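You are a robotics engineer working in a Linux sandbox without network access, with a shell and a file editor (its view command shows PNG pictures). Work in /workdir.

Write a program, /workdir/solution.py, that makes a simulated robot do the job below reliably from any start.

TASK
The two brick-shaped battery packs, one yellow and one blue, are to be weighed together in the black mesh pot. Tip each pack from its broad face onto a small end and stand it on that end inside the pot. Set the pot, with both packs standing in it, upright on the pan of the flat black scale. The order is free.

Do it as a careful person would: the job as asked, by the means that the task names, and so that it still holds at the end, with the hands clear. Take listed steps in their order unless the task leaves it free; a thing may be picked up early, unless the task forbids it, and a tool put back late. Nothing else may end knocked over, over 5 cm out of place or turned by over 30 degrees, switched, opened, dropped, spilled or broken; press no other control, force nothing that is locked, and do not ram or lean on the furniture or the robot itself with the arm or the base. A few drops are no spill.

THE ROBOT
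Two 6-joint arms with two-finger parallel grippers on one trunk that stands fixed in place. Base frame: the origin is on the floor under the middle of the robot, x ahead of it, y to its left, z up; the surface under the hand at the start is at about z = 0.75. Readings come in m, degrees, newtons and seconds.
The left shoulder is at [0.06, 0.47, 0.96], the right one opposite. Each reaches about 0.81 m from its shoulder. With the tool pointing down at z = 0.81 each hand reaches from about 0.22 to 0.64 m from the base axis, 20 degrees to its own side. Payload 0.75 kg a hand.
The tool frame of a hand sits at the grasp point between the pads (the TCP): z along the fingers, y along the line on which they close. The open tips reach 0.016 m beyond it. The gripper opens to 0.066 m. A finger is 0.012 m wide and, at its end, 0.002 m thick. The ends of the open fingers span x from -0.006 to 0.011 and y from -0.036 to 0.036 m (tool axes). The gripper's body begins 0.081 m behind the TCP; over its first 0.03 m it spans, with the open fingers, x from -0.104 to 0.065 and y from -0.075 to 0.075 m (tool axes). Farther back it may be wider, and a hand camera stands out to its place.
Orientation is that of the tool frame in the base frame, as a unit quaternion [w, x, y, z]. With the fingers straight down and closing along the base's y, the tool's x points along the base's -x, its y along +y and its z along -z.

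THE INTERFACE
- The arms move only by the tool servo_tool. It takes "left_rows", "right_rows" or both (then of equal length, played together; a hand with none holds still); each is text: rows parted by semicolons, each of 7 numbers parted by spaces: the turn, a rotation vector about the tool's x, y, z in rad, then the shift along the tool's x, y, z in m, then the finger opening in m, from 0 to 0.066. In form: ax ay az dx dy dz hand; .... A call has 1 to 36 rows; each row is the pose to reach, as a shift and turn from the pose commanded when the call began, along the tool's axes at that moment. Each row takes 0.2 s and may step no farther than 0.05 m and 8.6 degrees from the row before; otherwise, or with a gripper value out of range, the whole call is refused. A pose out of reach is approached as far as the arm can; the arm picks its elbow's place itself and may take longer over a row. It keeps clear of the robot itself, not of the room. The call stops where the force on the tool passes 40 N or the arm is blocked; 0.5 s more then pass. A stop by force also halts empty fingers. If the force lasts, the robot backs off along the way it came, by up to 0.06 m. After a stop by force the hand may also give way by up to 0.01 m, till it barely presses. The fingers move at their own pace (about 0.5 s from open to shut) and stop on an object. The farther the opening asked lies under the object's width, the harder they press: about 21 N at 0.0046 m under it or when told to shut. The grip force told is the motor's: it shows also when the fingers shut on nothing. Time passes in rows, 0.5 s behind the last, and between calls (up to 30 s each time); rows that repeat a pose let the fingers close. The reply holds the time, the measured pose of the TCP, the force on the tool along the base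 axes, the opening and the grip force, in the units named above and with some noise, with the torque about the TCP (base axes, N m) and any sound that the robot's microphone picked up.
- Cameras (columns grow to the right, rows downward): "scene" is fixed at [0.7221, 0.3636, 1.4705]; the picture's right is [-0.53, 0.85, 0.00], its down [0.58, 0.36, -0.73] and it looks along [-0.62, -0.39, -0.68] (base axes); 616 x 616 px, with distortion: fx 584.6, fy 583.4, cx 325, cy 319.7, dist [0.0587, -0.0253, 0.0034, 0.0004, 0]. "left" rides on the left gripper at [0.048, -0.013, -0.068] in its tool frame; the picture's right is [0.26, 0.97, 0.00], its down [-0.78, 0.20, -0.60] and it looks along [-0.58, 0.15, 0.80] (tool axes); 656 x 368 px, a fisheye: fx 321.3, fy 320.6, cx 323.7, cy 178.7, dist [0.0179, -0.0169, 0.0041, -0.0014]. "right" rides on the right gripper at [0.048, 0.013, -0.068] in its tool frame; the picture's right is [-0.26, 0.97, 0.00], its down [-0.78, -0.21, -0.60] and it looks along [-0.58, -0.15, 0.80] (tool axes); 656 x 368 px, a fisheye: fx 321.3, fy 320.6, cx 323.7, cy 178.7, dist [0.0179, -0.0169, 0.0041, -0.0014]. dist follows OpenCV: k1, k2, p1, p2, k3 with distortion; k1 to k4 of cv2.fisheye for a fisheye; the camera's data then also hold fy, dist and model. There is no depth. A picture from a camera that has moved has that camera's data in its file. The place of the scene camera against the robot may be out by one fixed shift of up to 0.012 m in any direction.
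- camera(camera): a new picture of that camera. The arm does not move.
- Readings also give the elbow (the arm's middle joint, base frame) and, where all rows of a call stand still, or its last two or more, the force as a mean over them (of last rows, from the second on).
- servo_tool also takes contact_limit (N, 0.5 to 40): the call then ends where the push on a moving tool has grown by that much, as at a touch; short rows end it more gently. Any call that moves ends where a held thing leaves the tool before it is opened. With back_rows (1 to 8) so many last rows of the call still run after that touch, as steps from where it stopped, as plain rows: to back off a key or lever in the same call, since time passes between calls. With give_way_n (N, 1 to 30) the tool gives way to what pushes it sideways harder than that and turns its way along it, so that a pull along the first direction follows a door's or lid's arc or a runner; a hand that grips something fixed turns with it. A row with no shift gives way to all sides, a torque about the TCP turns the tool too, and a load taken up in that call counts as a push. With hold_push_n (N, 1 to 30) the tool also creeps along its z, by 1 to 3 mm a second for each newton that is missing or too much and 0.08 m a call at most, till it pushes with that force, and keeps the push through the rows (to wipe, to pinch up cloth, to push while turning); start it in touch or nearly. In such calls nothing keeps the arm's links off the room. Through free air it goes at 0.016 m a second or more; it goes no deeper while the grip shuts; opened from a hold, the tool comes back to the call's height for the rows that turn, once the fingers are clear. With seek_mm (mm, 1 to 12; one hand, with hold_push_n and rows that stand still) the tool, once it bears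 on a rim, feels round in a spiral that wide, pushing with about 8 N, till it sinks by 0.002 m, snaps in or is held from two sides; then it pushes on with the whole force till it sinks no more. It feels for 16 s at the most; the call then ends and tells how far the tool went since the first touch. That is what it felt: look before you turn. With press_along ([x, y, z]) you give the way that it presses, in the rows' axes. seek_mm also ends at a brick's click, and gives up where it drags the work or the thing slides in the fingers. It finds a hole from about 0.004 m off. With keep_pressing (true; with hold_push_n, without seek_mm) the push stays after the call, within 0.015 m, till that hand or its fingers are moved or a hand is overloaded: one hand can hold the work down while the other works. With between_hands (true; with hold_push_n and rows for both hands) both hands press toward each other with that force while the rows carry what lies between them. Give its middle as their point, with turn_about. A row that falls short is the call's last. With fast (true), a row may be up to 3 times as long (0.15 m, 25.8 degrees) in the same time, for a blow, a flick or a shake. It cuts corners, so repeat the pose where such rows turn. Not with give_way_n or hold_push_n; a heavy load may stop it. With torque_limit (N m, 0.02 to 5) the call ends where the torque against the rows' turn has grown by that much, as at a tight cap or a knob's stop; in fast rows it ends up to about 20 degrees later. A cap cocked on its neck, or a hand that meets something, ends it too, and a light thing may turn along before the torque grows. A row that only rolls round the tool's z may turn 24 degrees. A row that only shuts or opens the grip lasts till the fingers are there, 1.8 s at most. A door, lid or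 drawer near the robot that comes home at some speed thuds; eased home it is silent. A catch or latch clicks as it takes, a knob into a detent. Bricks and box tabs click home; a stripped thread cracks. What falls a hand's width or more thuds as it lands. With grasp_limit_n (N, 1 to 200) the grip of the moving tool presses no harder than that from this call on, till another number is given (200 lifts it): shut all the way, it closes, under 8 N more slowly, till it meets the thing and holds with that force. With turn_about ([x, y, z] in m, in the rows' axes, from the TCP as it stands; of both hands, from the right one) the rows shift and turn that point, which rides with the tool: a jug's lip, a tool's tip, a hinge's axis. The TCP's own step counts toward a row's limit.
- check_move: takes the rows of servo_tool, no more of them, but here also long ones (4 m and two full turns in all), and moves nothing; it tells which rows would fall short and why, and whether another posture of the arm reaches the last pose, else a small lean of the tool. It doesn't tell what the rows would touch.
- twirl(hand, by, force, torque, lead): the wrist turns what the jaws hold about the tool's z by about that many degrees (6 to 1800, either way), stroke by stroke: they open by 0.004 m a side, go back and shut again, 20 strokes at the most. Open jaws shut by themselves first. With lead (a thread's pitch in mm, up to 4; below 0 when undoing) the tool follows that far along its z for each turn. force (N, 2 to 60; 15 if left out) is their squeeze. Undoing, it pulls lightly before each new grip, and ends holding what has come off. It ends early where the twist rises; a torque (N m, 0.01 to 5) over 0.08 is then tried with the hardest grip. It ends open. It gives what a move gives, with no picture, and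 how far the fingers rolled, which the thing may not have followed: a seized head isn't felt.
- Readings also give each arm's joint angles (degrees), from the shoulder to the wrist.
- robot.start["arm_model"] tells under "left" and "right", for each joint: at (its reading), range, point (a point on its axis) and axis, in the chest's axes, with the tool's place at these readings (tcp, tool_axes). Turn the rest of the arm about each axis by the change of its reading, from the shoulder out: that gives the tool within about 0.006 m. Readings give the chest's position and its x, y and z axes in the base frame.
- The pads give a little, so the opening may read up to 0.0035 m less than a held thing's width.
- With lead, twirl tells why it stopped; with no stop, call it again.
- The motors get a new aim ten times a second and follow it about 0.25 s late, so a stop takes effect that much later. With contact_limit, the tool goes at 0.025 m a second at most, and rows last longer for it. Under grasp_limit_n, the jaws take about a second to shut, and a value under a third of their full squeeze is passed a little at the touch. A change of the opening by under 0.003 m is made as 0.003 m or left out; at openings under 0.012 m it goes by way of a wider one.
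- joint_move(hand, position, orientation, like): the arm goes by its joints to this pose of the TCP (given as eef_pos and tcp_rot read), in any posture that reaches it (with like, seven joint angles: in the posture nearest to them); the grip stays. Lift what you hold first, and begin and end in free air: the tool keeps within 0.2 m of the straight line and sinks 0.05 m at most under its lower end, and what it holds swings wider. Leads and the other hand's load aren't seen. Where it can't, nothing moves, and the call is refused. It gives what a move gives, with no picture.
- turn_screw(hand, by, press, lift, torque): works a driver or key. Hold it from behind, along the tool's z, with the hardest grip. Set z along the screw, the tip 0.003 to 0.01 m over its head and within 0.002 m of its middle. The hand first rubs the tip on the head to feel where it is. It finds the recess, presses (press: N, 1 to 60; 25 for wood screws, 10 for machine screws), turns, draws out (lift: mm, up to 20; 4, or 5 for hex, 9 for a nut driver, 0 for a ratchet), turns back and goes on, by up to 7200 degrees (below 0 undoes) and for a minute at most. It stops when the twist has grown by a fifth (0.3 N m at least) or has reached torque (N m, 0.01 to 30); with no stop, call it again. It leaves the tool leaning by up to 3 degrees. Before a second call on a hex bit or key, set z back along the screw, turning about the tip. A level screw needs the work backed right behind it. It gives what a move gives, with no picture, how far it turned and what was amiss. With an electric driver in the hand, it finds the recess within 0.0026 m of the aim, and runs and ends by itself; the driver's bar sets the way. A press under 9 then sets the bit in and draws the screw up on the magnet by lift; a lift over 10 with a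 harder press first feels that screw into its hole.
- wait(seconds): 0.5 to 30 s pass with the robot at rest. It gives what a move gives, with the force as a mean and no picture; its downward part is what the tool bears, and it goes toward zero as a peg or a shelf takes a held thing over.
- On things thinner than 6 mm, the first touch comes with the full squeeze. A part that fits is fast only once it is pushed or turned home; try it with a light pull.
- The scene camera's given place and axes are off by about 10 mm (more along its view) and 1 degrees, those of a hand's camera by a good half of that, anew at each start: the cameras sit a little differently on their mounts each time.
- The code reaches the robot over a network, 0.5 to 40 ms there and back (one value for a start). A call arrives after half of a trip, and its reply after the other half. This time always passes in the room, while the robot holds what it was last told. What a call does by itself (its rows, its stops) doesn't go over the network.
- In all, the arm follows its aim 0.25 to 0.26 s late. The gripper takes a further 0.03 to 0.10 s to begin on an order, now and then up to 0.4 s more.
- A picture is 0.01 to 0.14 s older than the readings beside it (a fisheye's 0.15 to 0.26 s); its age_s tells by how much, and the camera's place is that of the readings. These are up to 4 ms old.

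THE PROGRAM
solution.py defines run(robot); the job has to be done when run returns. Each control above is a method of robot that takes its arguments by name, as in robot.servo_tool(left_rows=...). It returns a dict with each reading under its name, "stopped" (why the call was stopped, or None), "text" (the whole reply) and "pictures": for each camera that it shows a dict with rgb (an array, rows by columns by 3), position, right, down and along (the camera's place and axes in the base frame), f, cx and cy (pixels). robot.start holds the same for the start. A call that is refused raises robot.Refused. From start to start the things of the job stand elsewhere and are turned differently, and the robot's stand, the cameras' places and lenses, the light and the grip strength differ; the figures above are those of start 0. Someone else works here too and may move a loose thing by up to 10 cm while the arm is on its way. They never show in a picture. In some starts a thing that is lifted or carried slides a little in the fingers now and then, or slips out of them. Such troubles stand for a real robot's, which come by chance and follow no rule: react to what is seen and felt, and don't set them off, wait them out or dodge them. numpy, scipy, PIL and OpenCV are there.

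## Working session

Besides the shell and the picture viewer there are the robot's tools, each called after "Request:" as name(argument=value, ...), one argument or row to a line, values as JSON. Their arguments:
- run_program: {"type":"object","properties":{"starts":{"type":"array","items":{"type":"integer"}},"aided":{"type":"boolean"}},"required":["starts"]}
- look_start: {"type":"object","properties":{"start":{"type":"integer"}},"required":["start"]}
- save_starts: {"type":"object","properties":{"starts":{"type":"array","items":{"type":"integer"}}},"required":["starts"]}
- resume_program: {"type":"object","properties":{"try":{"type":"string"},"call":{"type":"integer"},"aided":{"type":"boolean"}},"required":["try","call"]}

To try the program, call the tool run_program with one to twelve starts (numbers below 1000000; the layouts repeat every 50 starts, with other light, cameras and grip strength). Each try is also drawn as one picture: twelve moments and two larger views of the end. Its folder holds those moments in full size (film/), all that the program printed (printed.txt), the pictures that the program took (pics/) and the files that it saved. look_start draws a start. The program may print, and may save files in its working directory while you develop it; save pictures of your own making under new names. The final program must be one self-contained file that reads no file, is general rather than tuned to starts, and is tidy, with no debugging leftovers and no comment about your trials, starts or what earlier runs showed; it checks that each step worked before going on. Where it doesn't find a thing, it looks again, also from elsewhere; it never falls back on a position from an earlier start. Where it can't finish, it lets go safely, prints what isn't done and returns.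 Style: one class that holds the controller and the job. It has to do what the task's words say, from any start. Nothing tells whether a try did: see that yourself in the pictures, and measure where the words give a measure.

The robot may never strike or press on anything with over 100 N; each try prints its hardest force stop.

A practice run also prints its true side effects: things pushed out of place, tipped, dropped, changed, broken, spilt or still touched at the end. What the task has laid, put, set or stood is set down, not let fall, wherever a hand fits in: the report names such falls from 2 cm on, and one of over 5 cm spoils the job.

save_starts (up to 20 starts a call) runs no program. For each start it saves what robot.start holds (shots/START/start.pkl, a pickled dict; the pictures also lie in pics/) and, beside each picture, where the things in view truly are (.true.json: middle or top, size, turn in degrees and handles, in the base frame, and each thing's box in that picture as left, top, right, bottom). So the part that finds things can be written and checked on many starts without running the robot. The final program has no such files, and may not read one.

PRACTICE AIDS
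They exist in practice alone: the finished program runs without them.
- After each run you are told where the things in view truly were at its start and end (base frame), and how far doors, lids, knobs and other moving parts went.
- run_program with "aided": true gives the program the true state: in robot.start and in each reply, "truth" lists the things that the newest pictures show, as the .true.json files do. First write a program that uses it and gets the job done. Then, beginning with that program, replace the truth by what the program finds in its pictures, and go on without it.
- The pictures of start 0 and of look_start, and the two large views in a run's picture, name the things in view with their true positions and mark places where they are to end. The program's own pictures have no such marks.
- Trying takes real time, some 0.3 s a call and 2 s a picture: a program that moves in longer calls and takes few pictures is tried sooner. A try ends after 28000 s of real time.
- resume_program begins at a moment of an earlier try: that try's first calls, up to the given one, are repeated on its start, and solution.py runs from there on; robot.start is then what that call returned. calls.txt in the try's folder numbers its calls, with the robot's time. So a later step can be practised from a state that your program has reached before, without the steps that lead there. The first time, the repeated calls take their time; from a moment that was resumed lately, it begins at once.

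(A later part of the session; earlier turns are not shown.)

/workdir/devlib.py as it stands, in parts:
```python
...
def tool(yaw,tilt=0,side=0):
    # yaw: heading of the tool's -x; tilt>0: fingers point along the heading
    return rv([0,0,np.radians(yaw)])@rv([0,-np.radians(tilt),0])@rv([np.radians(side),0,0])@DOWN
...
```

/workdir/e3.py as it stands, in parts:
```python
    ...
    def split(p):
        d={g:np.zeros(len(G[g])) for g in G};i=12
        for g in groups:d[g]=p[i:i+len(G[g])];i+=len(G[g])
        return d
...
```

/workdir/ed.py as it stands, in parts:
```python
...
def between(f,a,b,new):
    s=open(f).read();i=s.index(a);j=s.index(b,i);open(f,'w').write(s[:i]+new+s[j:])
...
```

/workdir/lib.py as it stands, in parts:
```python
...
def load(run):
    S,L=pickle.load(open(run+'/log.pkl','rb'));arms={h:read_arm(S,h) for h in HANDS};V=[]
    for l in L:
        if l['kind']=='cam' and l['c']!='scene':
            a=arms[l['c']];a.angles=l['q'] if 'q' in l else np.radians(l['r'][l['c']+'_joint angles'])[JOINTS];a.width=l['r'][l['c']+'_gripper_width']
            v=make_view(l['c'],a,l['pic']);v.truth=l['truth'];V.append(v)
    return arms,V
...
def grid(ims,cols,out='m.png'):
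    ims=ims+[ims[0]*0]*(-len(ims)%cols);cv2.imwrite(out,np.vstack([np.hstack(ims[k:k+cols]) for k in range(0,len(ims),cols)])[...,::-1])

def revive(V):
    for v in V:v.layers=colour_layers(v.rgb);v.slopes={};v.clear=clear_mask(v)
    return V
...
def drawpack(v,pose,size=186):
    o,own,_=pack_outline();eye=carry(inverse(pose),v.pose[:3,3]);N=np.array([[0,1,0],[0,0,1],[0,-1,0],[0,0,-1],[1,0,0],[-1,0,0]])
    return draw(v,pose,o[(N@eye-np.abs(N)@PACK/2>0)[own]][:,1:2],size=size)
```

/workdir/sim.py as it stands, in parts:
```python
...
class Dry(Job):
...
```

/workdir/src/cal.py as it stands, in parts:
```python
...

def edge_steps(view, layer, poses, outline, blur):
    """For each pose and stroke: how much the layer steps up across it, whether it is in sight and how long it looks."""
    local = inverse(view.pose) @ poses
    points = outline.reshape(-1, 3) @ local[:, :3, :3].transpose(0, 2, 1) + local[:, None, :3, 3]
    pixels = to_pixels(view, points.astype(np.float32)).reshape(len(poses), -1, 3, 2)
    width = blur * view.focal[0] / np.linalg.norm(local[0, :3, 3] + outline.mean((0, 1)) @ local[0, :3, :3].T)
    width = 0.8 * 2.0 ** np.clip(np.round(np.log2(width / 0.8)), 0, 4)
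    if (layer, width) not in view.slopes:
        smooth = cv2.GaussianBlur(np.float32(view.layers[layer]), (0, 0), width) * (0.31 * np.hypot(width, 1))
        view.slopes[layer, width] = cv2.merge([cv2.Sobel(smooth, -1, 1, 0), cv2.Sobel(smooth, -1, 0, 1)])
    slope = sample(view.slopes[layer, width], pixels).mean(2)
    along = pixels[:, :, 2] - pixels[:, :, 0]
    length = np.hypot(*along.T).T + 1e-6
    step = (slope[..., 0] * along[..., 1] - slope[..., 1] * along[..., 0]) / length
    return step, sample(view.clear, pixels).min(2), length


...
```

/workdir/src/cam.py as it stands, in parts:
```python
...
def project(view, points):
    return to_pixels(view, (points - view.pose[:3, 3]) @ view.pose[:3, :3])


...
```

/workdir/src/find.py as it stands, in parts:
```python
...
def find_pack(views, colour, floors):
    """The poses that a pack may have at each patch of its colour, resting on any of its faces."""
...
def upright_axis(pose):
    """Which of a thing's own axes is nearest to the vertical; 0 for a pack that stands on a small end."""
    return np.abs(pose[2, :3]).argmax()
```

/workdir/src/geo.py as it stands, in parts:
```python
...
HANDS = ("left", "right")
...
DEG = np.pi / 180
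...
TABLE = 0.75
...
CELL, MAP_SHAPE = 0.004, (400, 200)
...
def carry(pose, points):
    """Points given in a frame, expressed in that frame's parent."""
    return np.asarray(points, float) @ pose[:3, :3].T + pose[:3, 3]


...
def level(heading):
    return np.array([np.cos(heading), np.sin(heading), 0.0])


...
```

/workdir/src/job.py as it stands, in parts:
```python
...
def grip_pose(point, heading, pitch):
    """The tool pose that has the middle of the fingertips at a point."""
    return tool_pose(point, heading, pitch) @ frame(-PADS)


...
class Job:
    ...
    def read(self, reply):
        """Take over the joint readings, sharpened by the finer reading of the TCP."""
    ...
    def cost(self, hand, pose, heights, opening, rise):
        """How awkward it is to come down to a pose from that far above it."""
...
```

```bash
cd /workdir && grep -v '^ *$' runs/027_start35/printed.txt | cut -c1-200 | head -60; cat lib.py; cat e19.py; cat e20.py
```

```text
  #84 t136 find [0.68] scale [355 -74 767] up 2 fit 0.68 err [ 5.9 -4.5 -0.7] tilt 0
  #84 t136 find [0.65] pot [291 135 749] up 2 fit 0.65 err [ 9.3 -3.2 -0.6] tilt 0
  #84 t136 find [0.66 0.51 0.32] blue [337 271 759] up 2 fit 0.66 err [10.7 -4.2 -0.8] tilt 0
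  #84 t136 find [0.5  0.42 0.37] yellow [ 358 -362  756] up 2 fit 0.50 err [ 0.1 -5.1 -3.2] tilt 0
  #84 t136 found scale [356 -74 767] up 2 fit 0.68 err [ 6.2 -4.7 -0.3] tilt 0
  #84 t136 found pot [291 135 750] up 2 fit 0.65 err [ 9.2 -3.5  0.3] tilt 0
  #84 t136 found blue [337 271 759] up 2 fit 0.67 err [10.5 -4.4 -0. ] tilt 0
front 0.228
Setback: the yellow is not to be seen
  #169 t303 find [0.72] scale [356 -75 767] up 2 fit 0.72 err [ 6.1 -5.  -0.8] tilt 0
  #169 t303 find [0.65] pot [291 135 746] up 2 fit 0.65 err [ 9.9 -3.7 -3.7] tilt 0
  #169 t303 find [0.7  0.56 0.32] blue [337 272 759] up 2 fit 0.70 err [10.4 -3.9 -0.4] tilt 0
  #169 t303 find [0.53 0.42 0.35] yellow [ 360 -362  760] up 2 fit 0.53 err [ 2.7 -5.3  0.2] tilt 0
  #169 t303 found scale [356 -75 768] up 2 fit 0.72 err [ 6.2 -5.1  0.4] tilt 0
  #169 t303 found pot [291 135 749] up 2 fit 0.65 err [ 9.6 -3.  -0.5] tilt 0
  #169 t303 found blue [336 271 761] up 2 fit 0.70 err [10.  -4.1  1.6] tilt 0
front 0.226
Setback: the yellow is not to be seen
  #254 t470 find [0.72] scale [355 -74 767] up 2 fit 0.72 err [ 5.8 -4.2 -0.1] tilt 0
  #254 t470 find [0.65] pot [291 135 747] up 2 fit 0.65 err [ 9.9 -3.  -2. ] tilt 0
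  #254 t470 find [0.7  0.56 0.32] blue [337 272 759] up 2 fit 0.70 err [10.3 -4.  -0.5] tilt 0
  #254 t470 find [0.53 0.39 0.34] yellow [ 362 -360  759] up 2 fit 0.53 err [ 4.2 -3.1 -0.6] tilt 0
  #254 t470 found scale [356 -75 768] up 2 fit 0.71 err [ 6.3 -5.3  0.7] tilt 0
  #254 t470 found pot [291 135 749] up 2 fit 0.65 err [ 9.9 -3.6 -0.4] tilt 0
  #254 t470 found blue [337 271 761] up 2 fit 0.70 err [10.3 -4.5  1.2] tilt 0
front 0.226
Setback: the yellow is not to be seen
  #339 t636 find [0.72] scale [355 -75 767] up 2 fit 0.72 err [ 5.8 -5.2 -0.8] tilt 0
  #339 t636 find [0.65] pot [291 135 748] up 2 fit 0.65 err [ 9.8 -3.1 -2. ] tilt 0
  #339 t636 find [0.69 0.56 0.34] blue [337 272 759] up 2 fit 0.69 err [10.1 -3.7 -0.4] tilt 0
  #339 t636 find [0.55 0.43 0.34] yellow [ 360 -362  759] up 2 fit 0.55 err [ 2.7 -5.2 -0.7] tilt 0
  #339 t636 found scale [356 -75 768] up 2 fit 0.72 err [ 6.1 -5.   0.2] tilt 0
  #339 t636 found pot [291 135 749] up 2 fit 0.65 err [ 9.7 -3.7 -0.6] tilt 0
  #339 t636 found blue [336 271 760] up 2 fit 0.69 err [10.  -4.3  0.8] tilt 0
  #339 t636 found yellow [ 360 -361  760] up 2 fit 0.55 err [ 2.8 -4.9  0.5] tilt 0
front 0.226
   plan pot ('right', 2.69, array([ 0.37, -0.08,  0.77]), 100, 20)
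  #341 t668 confirm pot [291 134 752] up 2 fit 0.73 err [ 9.5 -4.2  2.2] tilt 0
      TRUE 343 pen [295  69 799] moved [ 13 -70   0] tilt 0
  #343 t671 confirm pot [275 138 752] up 2 fit 0.18 err [-19.9  69.3   2.5] tilt 0
  #343 t671 find [0.41] pot [354 111 746] up 2 fit 0.41 err [59.6 42.3 -3.9] tilt 0
Setback: the pot isn't where it was
  #348 t686 confirm pot [276 139 752] up 2 fit 0.19 err [-18.9  70.7   3. ] tilt 0
  #348 t686 find [0.68] pot [303  65 749] up 2 fit 0.68 err [ 8.1 -3.6 -0.4] tilt 0
   plan pot ('right', 0.56, array([ 0.37, -0.08,  0.77]), 20, 10)
  #351 t697 confirm pot [302  65 752] up 2 fit 0.67 err [ 7.3 -3.9  2.2] tilt 0
  #353 t700 confirm pot [303  66 749] up 2 fit 0.58 err [ 8.7 -2.5 -0.7] tilt 0
  #353 t700 find [0.59] pot [302  64 752] up 2 fit 0.59 err [ 7.5 -4.1  2.1] tilt 0
   home [0.8 0.3 0.3] [ 0.3 -0.  -0.1]
   gripped 0.002
      TRUE 357 pen [294  68 837] moved [-1 -1 38] tilt 1
  #357 t707 nominal pot [303  66 787] up 2 fit 0.00 err [ 9.8 -1.4 -0.7] tilt 1
   slide pot [ 2.59 -0.39 -1.78] [ 0.7  -0.5  -0.02] 0.6 [0.49]
  #357 t707 held pot [302  64 788] up 2 fit 0.60 err [ 8.  -3.3  0.2] tilt 1
   depth 0.024
      TRUE 359 pen [367 -71 840] moved [  73 -139    3] tilt 1
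  #359 t711 nominal pot [373 -75 791] up 2 fit 0.00 err [ 6.4 -4.1  0.5] tilt 1
   slide pot [-0.07 -0.34 -0.27] [ 0.31  0.01 -0.03] 0.6 [0.59]
  #359 t711 held pot [373 -75 791] up 2 fit 0.60 err [ 6.6 -4.5  0.6] tilt 1
   depth 0.0245
import pickle,sys,time,glob,os
for f in os.environ.get('PARTS','geo cam cal find').split(): exec(open(f'/workdir/src/{f}.py').read())
np.set_printoptions(precision=2,suppress=True,linewidth=200)
def load(run):
    S,L=pickle.load(open(run+'/log.pkl','rb'));arms={h:read_arm(S,h) for h in HANDS};V=[]
    for l in L:
        if l['kind']=='cam' and l['c']!='scene':
            a=arms[l['c']];a.angles=l['q'] if 'q' in l else np.radians(l['r'][l['c']+'_joint angles'])[JOINTS];a.width=l['r'][l['c']+'_gripper_width']
            v=make_view(l['c'],a,l['pic']);v.truth=l['truth'];V.append(v)
    return arms,V
def truth(V,name):
    for v in V:
        for t in v.truth or []:
            if t['name']==name and 'centre' in t:return t

def draw(v,pose,outline,col=(255,0,0),zoom=2,size=200):
    u=project(v,carry(pose,outline)).reshape(-1,2);c=(u.min(0)+u.max(0))/2;zoom=min(6,size*.8/np.ptp(u,axis=0).max());M=np.array([[zoom,0,size/2-c[0]*zoom],[0,zoom,size/2-c[1]*zoom]])
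    im=cv2.warpAffine(np.uint8((v.rgb/255)**.7*255),M,(size,size),flags=cv2.INTER_CUBIC)
    for p in u:cv2.circle(im,np.int32(np.round(M@[*p,1])).tolist(),1,col,-1)
    return im
def grid(ims,cols,out='m.png'):
    ims=ims+[ims[0]*0]*(-len(ims)%cols);cv2.imwrite(out,np.vstack([np.hstack(ims[k:k+cols]) for k in range(0,len(ims),cols)])[...,::-1])

def revive(V):
    for v in V:v.layers=colour_layers(v.rgb);v.slopes={};v.clear=clear_mask(v)
    return V
FULL={'pot':'pen pot','scale':'parts scale','blue':'blue battery pack','yellow':'yellow battery pack'}
def true_pose(v,name):
    for t in v.truth or []:
        if t['name']==FULL[name] and 'centre' in t:
            c=np.array(t['centre'])
            if name=='pot':return frame(c-UP*.049)
            if name=='scale':return frame(c+UP*.009,turn(UP*(t['yaw']+90)*DEG))
            if t['tilt']<10:return frame(c,turn(UP*t['yaw']*DEG))
            return frame(c)@RESTS[0]
def upgrade(arms):
    for a in arms.values():
        if not hasattr(a,'shift'):a.shift=np.zeros(3);a.scaled=np.r_[a.scaled,0,0,0]
    return arms
def drawpack(v,pose,size=186):
    o,own,_=pack_outline();eye=carry(inverse(pose),v.pose[:3,3]);N=np.array([[0,1,0],[0,0,1],[0,-1,0],[0,0,-1],[1,0,0],[-1,0,0]])
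    return draw(v,pose,o[(N@eye-np.abs(N)@PACK/2>0)[own]][:,1:2],size=size)
os_=__import__('os');os_.environ['PARTS']='geo cam cal find job'
exec(open('lib.py').read())
run=sys.argv[1];ns=list(map(int,sys.argv[2:]))
arms,V,T,M,C=pickle.load(open(f'runs/{run}/job.pkl','rb'));V={v.n:v for v in V};ims=[]
for tag,name,pose,fit,n in T:
    if n[0] in ns:
        v=revive([V[n[0]]])[0]
        im=drawpack(v,pose,260) if name in PACKS else draw(v,pose,(pot_outline() if name=='pot' else scale_outline())[:,1:2],size=260)
        cv2.putText(im,'%d %s %.2f'%(n[0],tag[:5],fit),(4,16),0,.55,(0,255,0),1);ims.append(im)
grid(ims,4)
os_=__import__('os');os_.environ['PARTS']='geo cam cal find job'
exec(open('lib.py').read())
from multiprocessing import Pool
def one(run):
    cv2.setNumThreads(1);out=[]
    arms,V,T,M,C=pickle.load(open(f'{run}/job.pkl','rb'));V={v.n:v for v in V}
    j=Job.__new__(Job);j.things={'scale':SimpleNamespace(pose=T[0][2])}
    for i,(tag,name,pose,fit,ns) in enumerate(T):
        if name in PACKS and (tag=='found' or tag=='confirm' and (i%3==0 or fit<.6)):
            vs=revive([V[n] for n in ns]);tt=[t for v in vs for t in v.truth if t['name']==FULL[name] and 'centre' in t]
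            if not tt:continue
            c=np.array(tt[0]['centre']);F=find_pack(vs,name,j.floors)
            ok=[f for f in F if np.linalg.norm(f.pose[:3,3]-c)<.012 and (upright_axis(f.pose)==2)==(tt[0]['tilt']<20)];bad=[f for f in F if not any(f is o for o in ok)]
            b=max(ok,key=lambda f:f.fit,default=None);w=max(bad,key=lambda f:f.fit,default=None)
            raw=max([f.fit+.4*max(.8-f.cover,0) for f in bad],default=0)
            out.append((run[5:],ns[0],tag,name,'in' if c[2]>.8 else 'out',b.fit if b else 0,b.cover if b else 0,w.fit if w else 0,raw))
    return out
runs=sorted(d for a in sys.argv[1:] for d in glob.glob(f'runs/{a}*'))
with Pool(2) as p:R=sum(p.map(one,runs),[])
pickle.dump(R,open('e20.pkl','wb'))
for k in('out','in'):
    A=np.array([r[5:] for r in R if r[4]==k]);g=A[A[:,0]>0]
    print(k,len(A),'found',len(g),'cover pct',np.percentile(g[:,1],[0,5,25,50]),'fit',np.percentile(g[:,0],[0,5,25,50]),'wrong',np.percentile(A[:,2],[50,90,99,100]),'raw',np.percentile(A[:,3],[50,90,99,100]))
for r in R:
    if r[4]=='out' and (r[6]<.8 or r[7]>r[5]-.05):print(*r[:4],np.array(r[5:]))
```

```bash
cd /workdir && grep -n 'yellow' runs/027_start35/printed.txt | cut -c1-160 | sed -n 9,60p; cat > f1.py <<'E'
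os_=__import__('os');os_.environ['PARTS']='geo cam cal find job'
exec(open('lib.py').read())
arms,V,T,M,C=pickle.load(open('runs/027_start35/job.pkl','rb'));V={v.n:v for v in V};ims=[]
k=0
for tag,name,pose,fit,n in T:
    if name=='yellow' and (k<1 or n[0]>339) and tag!='nominal':
        k+=1
        for m in n[:3]:
            v=revive([V[m]])[0]
            im=drawpack(v,pose,230);cv2.putText(im,'%d %s %.2f'%(m,tag[:5],fit),(4,16),0,.55,(0,255,0),1);ims.append(im)
            if k==1:
                import copy as cp
                w=cp.copy(v);w.rgb=np.uint8(np.dstack([np.float32(v.layers['yellow'])/.4*255]*3));ims.append(drawpack(w,pose,230))
grid(ims[:15],5)
E
python f1.py
```

```text
117:   plan yellow ('right', 1.17, array([ 0.43, -0.35,  0.75]), 280, 60)
118:  #417 t838 confirm yellow [ 360 -362  760] up 2 fit 0.47 err [ 2.4 -5.5  0.5] tilt 0
119:  #417 t838 find [0.55 0.47 0.36] yellow [ 366 -353  781] up 0 fit 0.55 err [ 8.5  4.  21.9] tilt 0
120:  #419 t841 confirm yellow [ 360 -362  760] up 2 fit 0.48 err [ 2.5 -5.8  0. ] tilt 0
121:  #419 t841 find [0.5  0.48 0.36] yellow [ 361 -360  762] up 2 fit 0.48 err [ 3.9 -3.9  2.5] tilt 0
124:      TRUE 427 yellow [ 358 -354  800] moved [ 0  3 40] tilt 1
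125:  #427 t852 nominal yellow [ 360 -359  800] up 2 fit 0.00 err [ 2.  -5.8  0.3] tilt 1
126:   slide yellow [-0.29  0.14 -0.47] [ 0.15 -2.7  -0.14] 0.58 [0.51]
127:  #427 t852 held yellow [ 360 -359  800] up 2 fit 0.58 err [ 2.3 -5.5  0.2] tilt 1
129:      TRUE 429 yellow [ 427 -343  807] moved [69 11  7] tilt 88
130:  #429 t860 nominal yellow [ 430 -347  808] up 0 fit 0.00 err [ 3.5 -4.7  1.4] tilt 88
131:   slide yellow [ 1.5  -0.28  2.97] [-0.16 -1.84 -0.01] 0.71 [0.38]
132:  #429 t860 held yellow [ 430 -349  805] up 0 fit 0.71 err [ 3.5 -6.6 -1.6] tilt 88
137:      TRUE 438 yellow [ 429 -339  785] moved [  2   4 -22] tilt 90
138:  #438 t877 confirm yellow [ 432 -344  784] up 0 fit 0.69 err [ 3.3 -5.6 -0.1] tilt 90
139:   plan yellow ('right', 0.44, array([ 0.39, -0.08,  0.77]), 143, -15)
140:  #440 t884 confirm yellow [ 430 -345  787] up 0 fit 0.74 err [ 1.  -6.2  2.5] tilt 90
141:  #442 t886 confirm yellow [ 431 -344  785] up 0 fit 0.63 err [ 2.4 -5.1  0.5] tilt 90
144:      TRUE 447 yellow [ 428 -337  824] moved [-1  2 39] tilt 91
145:  #447 t894 nominal yellow [ 430 -342  824] up 0 fit 0.00 err [ 2.6 -5.8  0.5] tilt 91
146:   slide yellow [-0.65  0.56  1.13] [0.75 0.87 0.31] 0.67 [0.59]
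147:  #447 t894 held yellow [ 430 -342  823] up 0 fit 0.67 err [ 2.5 -5.5 -0.7] tilt 91
149:      TRUE 449 yellow [ 319 -127  922] moved [-109  210   98] tilt 89
150:  #449 t902 nominal yellow [ 326 -131  924] up 0 fit 0.00 err [ 7.7 -4.9  2.6] tilt 89
151:   slide yellow [0.38 0.19 1.03] [-0.05 -0.58  0.09] 0.63 [0.47]
152:  #449 t902 held yellow [ 326 -132  923] up 0 fit 0.63 err [ 7.9 -5.3  1.7] tilt 89
156:      TRUE 453 yellow [383 -77 905] moved [ 64  50 -17] tilt 89
157:  #453 t908 nominal yellow [390 -83 905] up 0 fit 0.00 err [ 7.7 -6.6  0.7] tilt 89
163:      TRUE 462 yellow [386 -75 807] moved [  3   2 -98] tilt 90
169:  #462 t924 confirm yellow [392 -80 803] up 0 fit 0.64 err [ 6.  -5.4 -3.1] tilt 90
```

View /workdir/m.png

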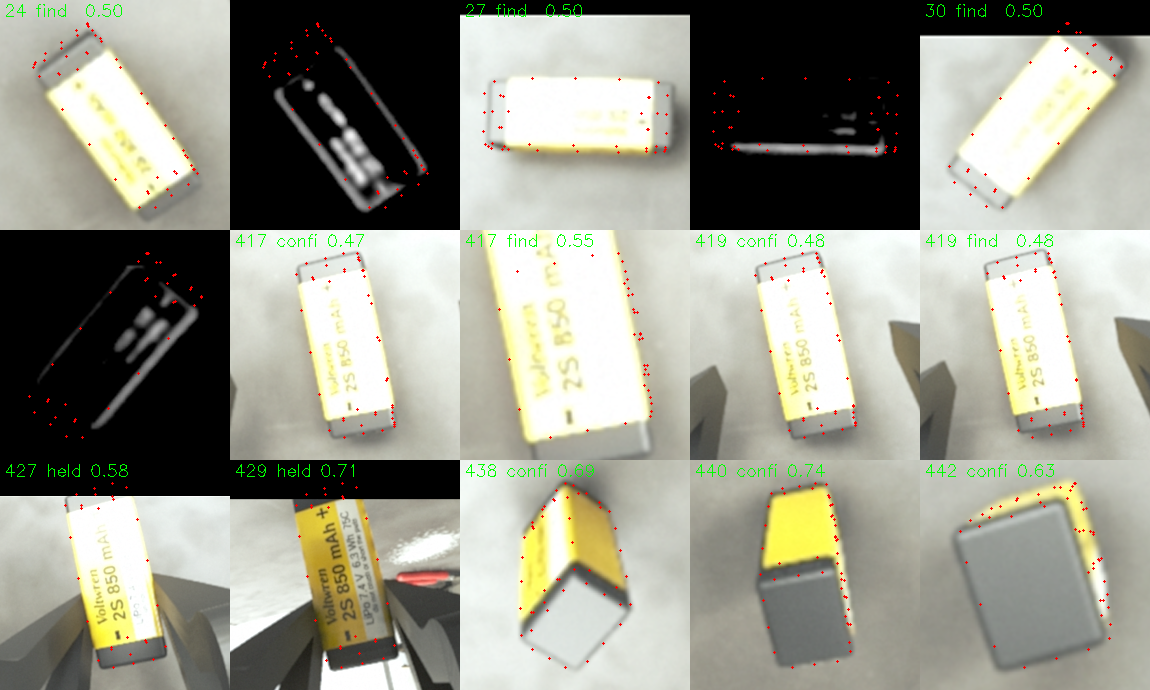

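```bash
cd /workdir && sed -n 1,138p src/cal.py | grep -n "def edge_steps" ; python - <<'E'
import re
s=open('/workdir/src/cal.py').read()
i=s.index('def edge_steps');print(s[i:i+2600])
E
python - <<'E'
exec(open('/workdir/sim.py').read().split("if __name__")[0])
j=Dry(30);a=j.arms['right'];print(a.points,a.tool[:3,3]);print('upper',np.linalg.norm(a.points[2]-a.points[1]),'fore',np.linalg.norm(a.points[4]-a.points[2]),'hand',np.linalg.norm(a.tool[:3,3]-a.points[4]));print(a.limits/DEG)
for f in glob.glob('shots/30/pics/*scene.true.json'):
    d=json.load(open(f))
    for t in (d if isinstance(d,list) else d.get('things')):
        if 'scale' in t['name'] or 'pot' in t['name']:print(t)
E
```

```text
32:def edge_steps(view, layer, poses, outline, blur):
def edge_steps(view, layer, poses, outline, blur):
    """For each pose and stroke: how much the layer steps up across it, whether it is in sight and how long it looks."""
    local = inverse(view.pose) @ poses
    points = outline.reshape(-1, 3) @ local[:, :3, :3].transpose(0, 2, 1) + local[:, None, :3, 3]
    pixels = to_pixels(view, points.astype(np.float32)).reshape(len(poses), -1, 3, 2)
    width = blur * view.focal[0] / np.linalg.norm(local[0, :3, 3] + outline.mean((0, 1)) @ local[0, :3, :3].T)
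    width = 0.8 * 2.0 ** np.clip(np.round(np.log2(width / 0.8)), 0, 4)
    if (layer, width) not in view.slopes:
        smooth = cv2.GaussianBlur(np.float32(view.layers[layer]), (0, 0), width) * (0.31 * np.hypot(width, 1))
        view.slopes[layer, width] = cv2.merge([cv2.Sobel(smooth, -1, 1, 0), cv2.Sobel(smooth, -1, 0, 1)])
    slope = sample(view.slopes[layer, width], pixels).mean(2)
    along = pixels[:, :, 2] - pixels[:, :, 0]
    length = np.hypot(*along.T).T + 1e-6
    step = (slope[..., 0] * along[..., 1] - slope[..., 1] * along[..., 0]) / length
    return step, sample(view.clear, pixels).min(2), length


def edge_score(views, poses, outline, blur):
    """The share of an outline that lies on edges, whichever side of them is the brighter."""
    total = weight = 0
    for view in views:
        step, seen, _ = edge_steps(view, "shade", poses, outline, blur)
        total = total + (seen * (np.abs(step) / (np.abs(step) + 0.1) - 0.3)).mean(1)
        weight = weight + seen.mean(1)
    return total / max(np.median(weight), 0.6) + 0.3


def climb(score, guess, spread, count=160):
    """Seek the parameters with the best score, in ever narrower clouds of trials and ever sharper pictures."""
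    random = np.random.default_rng(0)
    trials = guess + np.array(spread) * random.uniform(-1, 1, (4 * count, len(guess)))
    coarse = max(spread[:3]) / 5
    for stage in range(9):
        blur = max(coarse * 0.6 ** stage, 0.0003)
        best = trials[np.argsort(-score(trials, blur))[:count // 10]]
        best = best[(np.abs(best - best[0]) <= spread).all(1)]
        scatter = (best - best.mean(0)) / np.sqrt(len(best))
        trials = best[:4].mean(0) + random.normal(size=(count, len(best))) @ scatter * 1.1
        trials += random.normal(size=trials.shape) * spread * 0.1 * 0.6 ** stage
    found = best[:8].mean(0)
    return found, score(found[None], blur)[0]


# ---------------------------------------------------------------- calibration

def finger_sections(opening):
    """The corners of both fingers, level by level from the tips, in the tool frame."""
  
[[ 0.06 -0.47  0.91]
 [ 0.06 -0.47  0.96]
 [ 0.14 -0.33  1.22]
 [ 0.23 -0.16  1.24]
 [ 0.28 -0.07  1.25]
 [ 0.28 -0.07  1.15]] [ 0.28 -0.07  1.05]
upper 0.3058974174457837 fore 0.2999433613200999 hand 0.1997169246708951
[[-175.  175.]
 [-104.   70.]
 [   2.  178.]
 [-175.  175.]
 [-105.  126.]
 [-175.  175.]]
{'name': 'pen pot', 'top': [0.551, 0.225, 0.754], 'size': [0.055, 0.055], 'yaw': -25.0}
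{'name': 'pen pot', 'centre': [0.551, 0.225, 0.799], 'size': [0.08, 0.08, 0.098], 'yaw': -25.0, 'tilt': 0, 'foot_top_z': [0.75, 0.848], 'box': [77, 457, 180, 587]}
{'name': 'parts scale pan', 'top': [0.518, -0.07, 0.768], 'size': [0.146, 0.14], 'yaw': -90.0}
{'name': 'parts scale tare button', 'centre': [0.414, -0.125, 0.769], 'handles': [[0.414, -0.125, 0.771]], 'moves': 'slides', 'axis': [0.0, 0.0, -1.0], 'now': -0.0, 'shut_open': [0.0, 0.002], 'box': [214, 307, 227, 316]}
{'name': 'parts scale', 'centre': [0.5, -0.07, 0.759], 'size': [0.17, 0.22, 0.018], 'yaw': -90.0, 'tilt': 0, 'foot_top_z': [0.75, 0.768], 'box': [77, 300, 252, 407]}
```

Request:
look_start(
  start=30,
)

```text
time_s: 0.0
left_eef_pos: [0.3603, 0.2125, 1.0445]
left_tcp_rot: [-0.004, 0.001, 1.0, 0.004]
left_contact_force: [0.0, -0.4, -0.1]
left_moment: [-0.09, -0.05, 0.05]
left_gripper_width: 0.0659
left_grasp_force: 0.0
left_joint angles: [40.6, 7.5, 0.0, 83.6, 0.0, 89.6, 40.5]
left_elbow: [0.1342, 0.4061, 1.25]
right_eef_pos: [0.2814, -0.0704, 1.0508]
right_tcp_rot: [-0.003, -0.001, 1.0, -0.006]
right_contact_force: [-0.5, 0.0, 0.2]
right_moment: [0.03, 0.01, 0.0]
right_gripper_width: 0.0659
right_grasp_force: 0.1
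right_joint angles: [61.1, 20.5, 0.0, 63.7, -0.1, 96.6, 60.9]
right_elbow: [0.1381, -0.329, 1.2201]
chest position: [-0.0002, -0.0001, 0.9603]
chest axes: [[1.0, 0.0, 0.0], [0.0, 1.0, 0.0], [0.0, 0.0, 1.0]]
pictures: runs/028_start30/pics/000_scene.png, runs/028_start30/pics/000_right.png, runs/028_start30/pics/000_left.png
```

View /workdir/runs/028_start30/pics/000_scene.png

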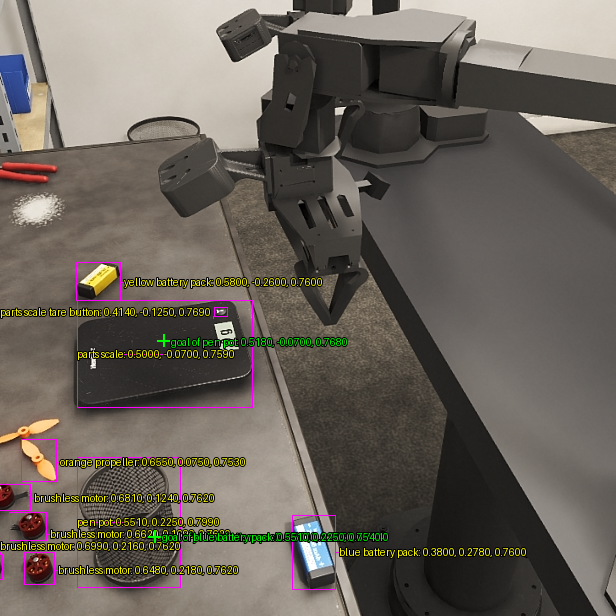

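```bash
cd /workdir && cat > f2.py <<'E'
exec(open('/workdir/sim.py').read().split("if __name__")[0])
j=Dry(30);a=j.arms['right'];S=a.points[0]
H=np.full(MAP_SHAPE,TABLE,np.float32);d=level(41*DEG)
def at(span,z):return np.r_[(S+d*span)[:2],z]
print('span  insert(+-90)  insert(lean to arm)  | pot pitch 0 10 20 30 40 50 | top grasp best/side | tip-down 60 68')
for span in np.arange(.5,.76,.02):
    z=.768;out='%.2f '%span
    for hd in (41+90,41-90,41+45,41):
        p=grip_pose(at(span,z+.004+.058)-level(hd*DEG)*.0175,hd*DEG,-15*DEG);out+=' %5.1f'%j.cost('right',p,H,.046,.112)
    for hd in (41+180,41+135):
        p=grip_pose(at(span,z+.004+.058)-level(hd*DEG)*.0175,hd*DEG,-15*DEG);out+=' %5.1f'%j.cost('right',p,H,.046,.112)
    out+=' |'
    for pitch in (0,10,20,30,40,50):
        out+=' %5.1f'%min(j.cost('right',grip_pose(at(span,z+.076)+level(h+s*np.pi/2)*.0388,h,pitch*DEG),H,.03,.04) for h in np.arange(0,360,10)*DEG for s in(-1,1))
    out+=' |'
    for hd in (41+180,41+90):out+=' %5.1f'%j.cost('right',grip_pose(at(span,.75+.058),hd*DEG,-15*DEG),H,.046,.05)
    out+=' |'
    for pitch in (60,68):out+=' %5.1f'%min(j.cost('right',grip_pose(at(span,.75+.035),h,pitch*DEG),H,.052,.05) for h in np.arange(0,360,10)*DEG)
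    print(out)
E
python f2.py
```

```text
span  insert(+-90)  insert(lean to arm)  | pot pitch 0 10 20 30 40 50 | top grasp best/side | tip-down 60 68
0.50    0.0   0.0   0.2   0.5   inf   0.0 |   0.0   0.0   0.0   0.0   0.0   0.0 |   inf   0.0 |   0.4   0.8
0.52    0.1   0.1   0.8   inf   inf   0.0 |   0.0   0.0   0.0   0.0   0.0   0.0 |   inf   0.0 |   0.4   0.8
0.54    0.4   0.4   inf   inf   inf   0.0 |   0.0   0.0   0.0   0.0   0.0   0.0 |   inf   0.1 |   0.4   0.8
0.56    inf   inf   inf   inf   inf   0.2 |   0.0   0.0   0.0   0.0   0.0   0.0 |   inf   0.6 |   0.4   0.8
0.58    inf   inf   inf   inf   inf   0.8 |   0.1   0.0   0.0   0.0   0.0   0.0 |   inf   inf |   0.4   0.8
0.60    inf   inf   inf   inf   inf   inf |   0.9   0.3   0.0   0.0   0.0   0.0 |   inf   inf |   0.4   0.8
0.62    inf   inf   inf   inf   inf   inf |   inf   1.4   0.1   0.0   0.0   0.0 |   inf   inf |   0.4   0.8
0.64    inf   inf   inf   inf   inf   inf |   inf   inf   0.7   0.0   0.0   0.0 |   inf   inf |   0.4   0.8
0.66    inf   inf   inf   inf   inf   inf |   inf   inf   inf   0.2   0.0   0.0 |   inf   inf |   0.4   0.8
0.68    inf   inf   inf   inf   inf   inf |   inf   inf   inf   1.0   0.1   0.0 |   inf   inf |   0.4   0.8
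0.70    inf   inf   inf   inf   inf   inf |   inf   inf   inf   inf   0.6   0.2 |   inf   inf |   1.0   1.2
0.72    inf   inf   inf   inf   inf   inf |   inf   inf   inf   inf   1.7   0.8 |   inf   inf |   1.7   1.8
0.74    inf   inf   inf   inf   inf   inf |   inf   inf   inf   inf   inf   1.7 |   inf   inf |   4.5   4.9
```

```bash
cd /workdir && cp -r src src_bak_ctx4 && cat ed.py && cat > f3.py <<'E'
os_=__import__('os');os_.environ['PARTS']='geo cam cal find job'
exec(open('lib.py').read())
arms,V,T,M,C=pickle.load(open('runs/027_start35/job.pkl','rb'));V={v.n:v for v in V}
pose=[t for t in T if t[1]=='yellow' and t[0]=='confirm'][0][2]
for n in (24,27,417):
    v=V[n];print(n,v.rgb.reshape(-1,3).max(0),np.median(v.rgb.reshape(-1,3),0))
    u=np.int32(np.round(project(v,carry(pose,[(0.01,y,.01) for y in np.arange(-.019,.02,.002)]))))
    print(v.rgb[u[:,1],u[:,0]].T)
# largest values per run
for r in sorted(glob.glob('runs/02[234]*/job.pkl')):
    arms,V,T,M,C=pickle.load(open(r,'rb'))
    out=''
    for h in HANDS:
        A=np.array([v.rgb[::3,::3].reshape(-1,3) for v in V if v.hand==h][:14]).reshape(-1,3)
        out+=' %s max %s burnt %.3f'%(h[0],np.percentile(A,99.98,axis=0),(np.median(A,1)>245).mean())
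    print(r[5:-8],out)
E
python f3.py; grep -h -A14 'plan pot' runs/02[234]*/printed.txt | grep -E 'plan pot|slide pot' | awk '/plan pot/{p=$NF; getline; if ($0 ~ /slide pot/) print p, $0}' | sort | cut -c1-80
```

```text
def sub(f,a,b):
    s=open(f).read();assert s.count(a)>=1,(f,a);open(f,'w').write(s.replace(a,b))
def between(f,a,b,new):
    s=open(f).read();i=s.index(a);j=s.index(b,i);open(f,'w').write(s[:i]+new+s[j:])
G,M,C,F,J,D=['/workdir/src/%s.py'%n for n in 'geo cam cal find job dev'.split()]
24 [255 255 255] [143. 142. 127.]
[[127 123 121 164 255 255 230 255 255 255 255 255 254 255 255 254 255 182 130 135]
 [123 116 112 157 255 255 226 255 255 255 255 255 254 254 255 254 255 177 124 129]
 [107 102  96  95 176 209  92 168 198 180 189 241 255 255 255 253 231 119 104 111]]
27 [255 255 255] [138. 137. 123.]
[[134 121 130 209 255 255 255 255 254 255 255 255 255 255 255 255 255 204 204 200]
 [131 113 115 193 255 255 255 255 254 255 255 255 255 255 255 254 255 210 210 205]
 [114  95  78  98 234 252 211 238 253 248 250 255 255 255 255 253 239 192 197 193]]
417 [255 255 255] [157. 156. 138.]
[[165 159 152 165 255 255 223 254 255 254 254 253 255 255 255 255 255 174 176 184]
 [162 154 145 154 255 255 218 254 255 255 255 254 255 255 254 255 255 170 176 186]
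 [143 135 127 100 175 221 118 203 253 250 247 254 255 255 255 255 228 137 157 167]]
022_start56  l max [255. 255. 255.] burnt 0.009 r max [255. 255. 255.] burnt 0.003
022_start57  l max [255. 255. 255.] burnt 0.005 r max [255. 255. 255.] burnt 0.035
022_start58  l max [255. 255. 255.] burnt 0.012 r max [255. 255. 255.] burnt 0.017
022_start59  l max [255. 255. 255.] burnt 0.012 r max [255. 255. 255.] burnt 0.018
022_start60  l max [255. 255. 255.] burnt 0.003 r max [255. 255. 255.] burnt 0.003
022_start61  l max [255. 255. 255.] burnt 0.008 r max [249. 251. 251.] burnt 0.000
022_start62  l max [255. 255. 255.] burnt 0.002 r max [255. 255. 255.] burnt 0.015
022_start63  l max [255. 255. 255.] burnt 0.001 r max [255. 255. 247.] burnt 0.008
022_start65  l max [255. 255. 255.] burnt 0.005 r max [248. 255. 255.] burnt 0.027
022_start67  l max [255. 255. 255.] burnt 0.003 r max [255. 255. 255.] burnt 0.005
022_start68  l max [255. 255. 255.] burnt 0.034 r max [255. 255. 255.] burnt 0.026
022_start69  l max [255. 255. 255.] burnt 0.001 r max [255. 247. 236.] burnt 0.000
023_start14  l max [246. 242. 236.] burnt 0.000 r max [255. 255. 250.] burnt 0.001
023_start15  l max [255. 255. 255.] burnt 0.004 r max [255. 255. 255.] burnt 0.026
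023_start23  l max [240.   234.58 236.  ] burnt 0.000 r max [242. 240. 240.] burnt 0.000
023_start26  l max [255. 255. 255.] burnt 0.003 r max [255. 255. 253.] burnt 0.001
023_start57  l max [255. 255. 255.] burnt 0.004 r max [255. 255. 255.] burnt 0.035
023_start6  l max [255. 255. 255.] burnt 0.017 r max [255. 255. 255.] burnt 0.002
024_start52  l max [255. 255. 255.] burnt 0.018 r max [255. 255. 242.] burnt 0.002
024_start53  l max [196. 194. 201.] burnt 0.000 r max [255. 255. 255.] burnt 0.001
024_start70  l max [255. 255. 255.] burnt 0.001 r max [255. 255. 255.] burnt 0.006
024_start71  l max [255. 255. 255.] burnt 0.023 r max [255. 255. 255.] burnt 0.026
024_start72  l max [238.   239.   248.58] burnt 0.000 r max [255. 255. 255.] burnt 0.002
024_start74  l max [255. 255. 255.] burnt 0.004 r max [255. 255. 255.] burnt 0.013
024_start75  l max [255. 255. 255.] burnt 0.002 r max [255. 255. 255.] burnt 0.004
024_start77  l max [246. 228. 232.] burnt 0.000 r max [251. 246. 244.] burnt 0.000
024_start78  l max [255. 255. 255.] burnt 0.001 r max [255. 255. 237.] burnt 0.002
024_start79  l max [255. 255. 255.] burnt 0.001 r max [255.   255.   251.58] burnt 0.001
0)    slide pot [ 0.27  2.7  11.44] [-0.91  0.79 -0.1 ] 0.69 [0.3]
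0)    slide pot [ 0.47 -0.26  0.68] [ 0.18  0.37 -0.25] 0.69 [0.63]
0)    slide pot [ 1.01  2.47 -0.6 ] [-0.65  0.55 -0.01] 0.68 [0.48]
0)    slide pot [ 1.58  1.   -1.86] [ 1.13 -0.53 -0.11] 0.69 [0.41]
0)    slide pot [-0.14 -0.61  0.8 ] [-0.33 -0.41 -0.14] 0.62 [0.52]
0)    slide pot [-1.32  1.42  0.09] [0.21 0.36 0.02] 0.74 [0.56]
0)    slide pot [-3.5   0.06 -2.02] [ 0.46 -0.38  0.03] 0.71 [0.5]
0)    slide pot [1.15 1.12 0.24] [1.32 0.33 0.1 ] 0.68 [0.51]
10)    slide pot [ 0.84 -0.6   0.48] [ 0.25 -0.14  0.04] 0.65 [0.53]
10)    slide pot [ 1.33 -1.32  1.65] [1.09 0.25 0.09] 0.6 [0.41]
10)    slide pot [ 1.84 -1.78 -0.88] [0.02 0.17 0.02] 0.62 [0.47]
10)    slide pot [ 2.02 -0.05  0.14] [ 0.82 -0.8   0.06] 0.6 [0.49]
10)    slide pot [ 2.22  2.51 -2.12] [0.04 0.03 0.13] 0.57 [0.43]
10)    slide pot [ 2.41  1.46 -2.13] [-0.39  0.1   0.1 ] 0.63 [0.54]
10)    slide pot [ 3.13  0.88 -0.28] [-0.51 -0.11 -0.15] 0.65 [0.53]
10)    slide pot [ 3.76 -2.34 10.77] [ 0.22 -0.16  0.03] 0.58 [0.26]
10)    slide pot [-2.53 -1.86  0.18] [-1.37 -0.32 -0.13] 0.62 [0.45]
20)    slide pot [ 0.06  0.82 -3.05] [-0.66 -0.16  0.12] 0.58 [0.53]
20)    slide pot [ 1.01 -0.03 -1.12] [-1.   -1.78 -0.06] 0.54 [0.41]
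20)    slide pot [ 1.04 -0.05  0.46] [ 0.84 -0.04  0.03] 0.67 [0.55]
20)    slide pot [ 1.89  1.91 -4.54] [-0.77  1.37  0.05] 0.59 [0.43]
20)    slide pot [ 2.05  0.38 -2.09] [ 2.37 -0.36 -0.06] 0.63 [0.4]
20)    slide pot [ 2.64 -1.58 -1.39] [ 0.09 -0.81 -0.06] 0.55 [0.45]
20)    slide pot [ 3.44 -1.8  -0.44] [-0.89  0.55  0.  ] 0.59 [0.46]
20)    slide pot [-1.7  -1.48 -1.03] [-4.05 -0.89 -0.03] 0.56 [0.36]
20)    slide pot [-1.79  0.14  5.37] [ 1.1   0.18 -0.05] 0.5 [0.38]
20)    slide pot [-2.72 -0.6   0.14] [0.71 0.22 0.04] 0.54 [0.45]
20)    slide pot [-3.02  0.66  7.2 ] [ 1.72 -0.36  0.05] 0.52 [0.4]
20)    slide pot [-3.93  0.39  0.98] [-2.14 -2.43  0.23] 0.54 [0.39]
20)    slide pot [-5.31  1.19  6.44] [ 0.5  -0.16  0.23] 0.54 [0.4]
```

```bash
cd /workdir && python - <<'E'
exec(open('/workdir/ed.py').read())
between(M,'def colour_layers','def place_view','''def filled_in(layer, burnt):
    """A colour layer in which each patch that glare has burnt out takes on the colour along its fringe."""
    count, patches = cv2.connectedComponents(burnt)
    fringe = cv2.morphologyEx(burnt, cv2.MORPH_GRADIENT, np.ones((3, 3))) > 0
    owners = np.int32(cv2.dilate(np.float32(patches), np.ones((3, 3))))[fringe]
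    tints = np.bincount(owners, layer[fringe], count) / (np.bincount(owners, minlength=count) + 1)
    return np.maximum(layer, np.minimum(2 * tints, 0.2)[patches])


def colour_layers(rgb):
    """Brightness, and how yellow and how blue each pixel is against the picture's overall cast."""
    burnt, rgb = np.uint8(np.sum(rgb > 245, axis=2) > 1), rgb.astype(np.float32)
    cast = np.median(rgb[::8, ::8].reshape(-1, 3), axis=0) + 5
    red, green, blue = cv2.split(cv2.GaussianBlur(rgb, (0, 0), 0.6) * (cast.mean() / cast))
    peak = np.maximum(np.maximum(red, green), blue) + 40
    tints = {"yellow": np.minimum(np.minimum(red, green) - blue, 2 * (green - blue) - 1.1 * (red - blue)),
             "blue": np.minimum(blue - red, 3 * (blue - green))}
    layers = {colour: filled_in(np.clip(tint / peak - 0.04, 0, 0.4), burnt) for colour, tint in tints.items()}
    return {name: np.float16(layer) for name, layer in dict(layers, shade=np.log(rgb.mean(2) / 100 + 0.2)).items()}


''')
E
cat > f4.py <<'E'
os_=__import__('os');os_.environ['PARTS']='geo cam cal find job'
exec(open('lib.py').read())
import copy as cp
arms,V,T,M,C=pickle.load(open('runs/027_start35/job.pkl','rb'));V={v.n:v for v in V};ims=[]
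fl=lambda s:[TABLE]
for ns in ([n for n in V if n<=84],[417],[419]):
    vs=revive([V[n] for n in ns]);F=find_pack(vs,'yellow',fl)
    print([(upright_axis(f.pose),round(f.fit,2),np.int32(f.pose[:3,3]*1000)) for f in F])
    b=max(F,key=lambda f:f.fit)
    for v in b.views:
        ims.append(drawpack(v,b.pose,200));w=cp.copy(v);w.rgb=np.uint8(np.dstack([np.float32(v.layers['yellow'])/.4*255]*3));ims.append(drawpack(w,b.pose,200))
    F=find_pack(vs,'blue',fl)
    print('blue',[(upright_axis(f.pose),round(f.fit,2),np.int32(f.pose[:3,3]*1000)) for f in F])
grid(ims,6)
E
python f4.py
```

```text
[(np.int64(0), np.float64(0.33), array([ 379, -354,  785], dtype=int32)), (np.int64(1), np.float64(0.47), array([ 362, -365,  759], dtype=int32)), (np.int64(2), np.float64(0.66), array([ 360, -361,  761], dtype=int32)), (np.int64(0), np.float64(0.29), array([510,  13, 785], dtype=int32)), (np.int64(1), np.float64(0.29), array([502,  52, 760], dtype=int32)), (np.int64(2), np.float64(0.3), array([531,  51, 759], dtype=int32)), (np.int64(0), np.float64(0.33), array([501,  86, 784], dtype=int32)), (np.int64(1), np.float64(0.33), array([526,  85, 760], dtype=int32)), (np.int64(2), np.float64(0.33), array([518,  71, 760], dtype=int32))]
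blue [(np.int64(0), np.float64(0.31), array([346, 261, 781], dtype=int32)), (np.int64(1), np.float64(0.55), array([339, 272, 760], dtype=int32)), (np.int64(2), np.float64(0.68), array([337, 271, 760], dtype=int32)), (np.int64(0), np.float64(0.26), array([280, -55, 785], dtype=int32)), (np.int64(1), np.float64(0.35), array([270, -77, 764], dtype=int32)), (np.int64(2), np.float64(0.38), array([269, -77, 759], dtype=int32)), (np.int64(0), np.float64(0.27), array([ 505, -495,  783], dtype=int32)), (np.int64(1), np.float64(0.27), array([ 522, -534,  759], dtype=int32)), (np.int64(2), np.float64(0.28), array([ 523, -536,  757], dtype=int32))]
[(np.int64(0), np.float64(0.55), array([ 366, -352,  781], dtype=int32)), (np.int64(1), np.float64(0.42), array([ 359, -357,  762], dtype=int32)), (np.int64(2), np.float64(0.64), array([ 360, -362,  760], dtype=int32))]
blue [(np.int64(0), np.float64(0.23), array([ 300, -329,  788], dtype=int32)), (np.int64(1), np.float64(0.23), array([ 298, -344,  766], dtype=int32)), (np.int64(2), np.float64(0.21), array([ 295, -348,  761], dtype=int32)), (np.int64(0), np.float64(0.31), array([ 295, -183,  788], dtype=int32)), (np.int64(1), np.float64(0.27), array([ 279, -208,  762], dtype=int32)), (np.int64(2), np.float64(0.26), array([ 279, -207,  763], dtype=int32))]
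[(np.int64(0), np.float64(0.5), array([ 367, -352,  780], dtype=int32)), (np.int64(1), np.float64(0.45), array([ 361, -357,  767], dtype=int32)), (np.int64(2), np.float64(0.68), array([ 359, -362,  759], dtype=int32))]
blue [(np.int64(0), np.float64(0.3), array([ 328, -233,  784], dtype=int32)), (np.int64(1), np.float64(0.29), array([ 288, -199,  761], dtype=int32)), (np.int64(2), np.float64(0.3), array([ 331, -224,  756], dtype=int32)), (np.int64(0), np.float64(0.28), array([ 318, -356,  787], dtype=int32)), (np.int64(1), np.float64(0.22), array([ 305, -347,  761], dtype=int32)), (np.int64(2), np.float64(0.28), array([ 292, -351,  761], dtype=int32))]
```

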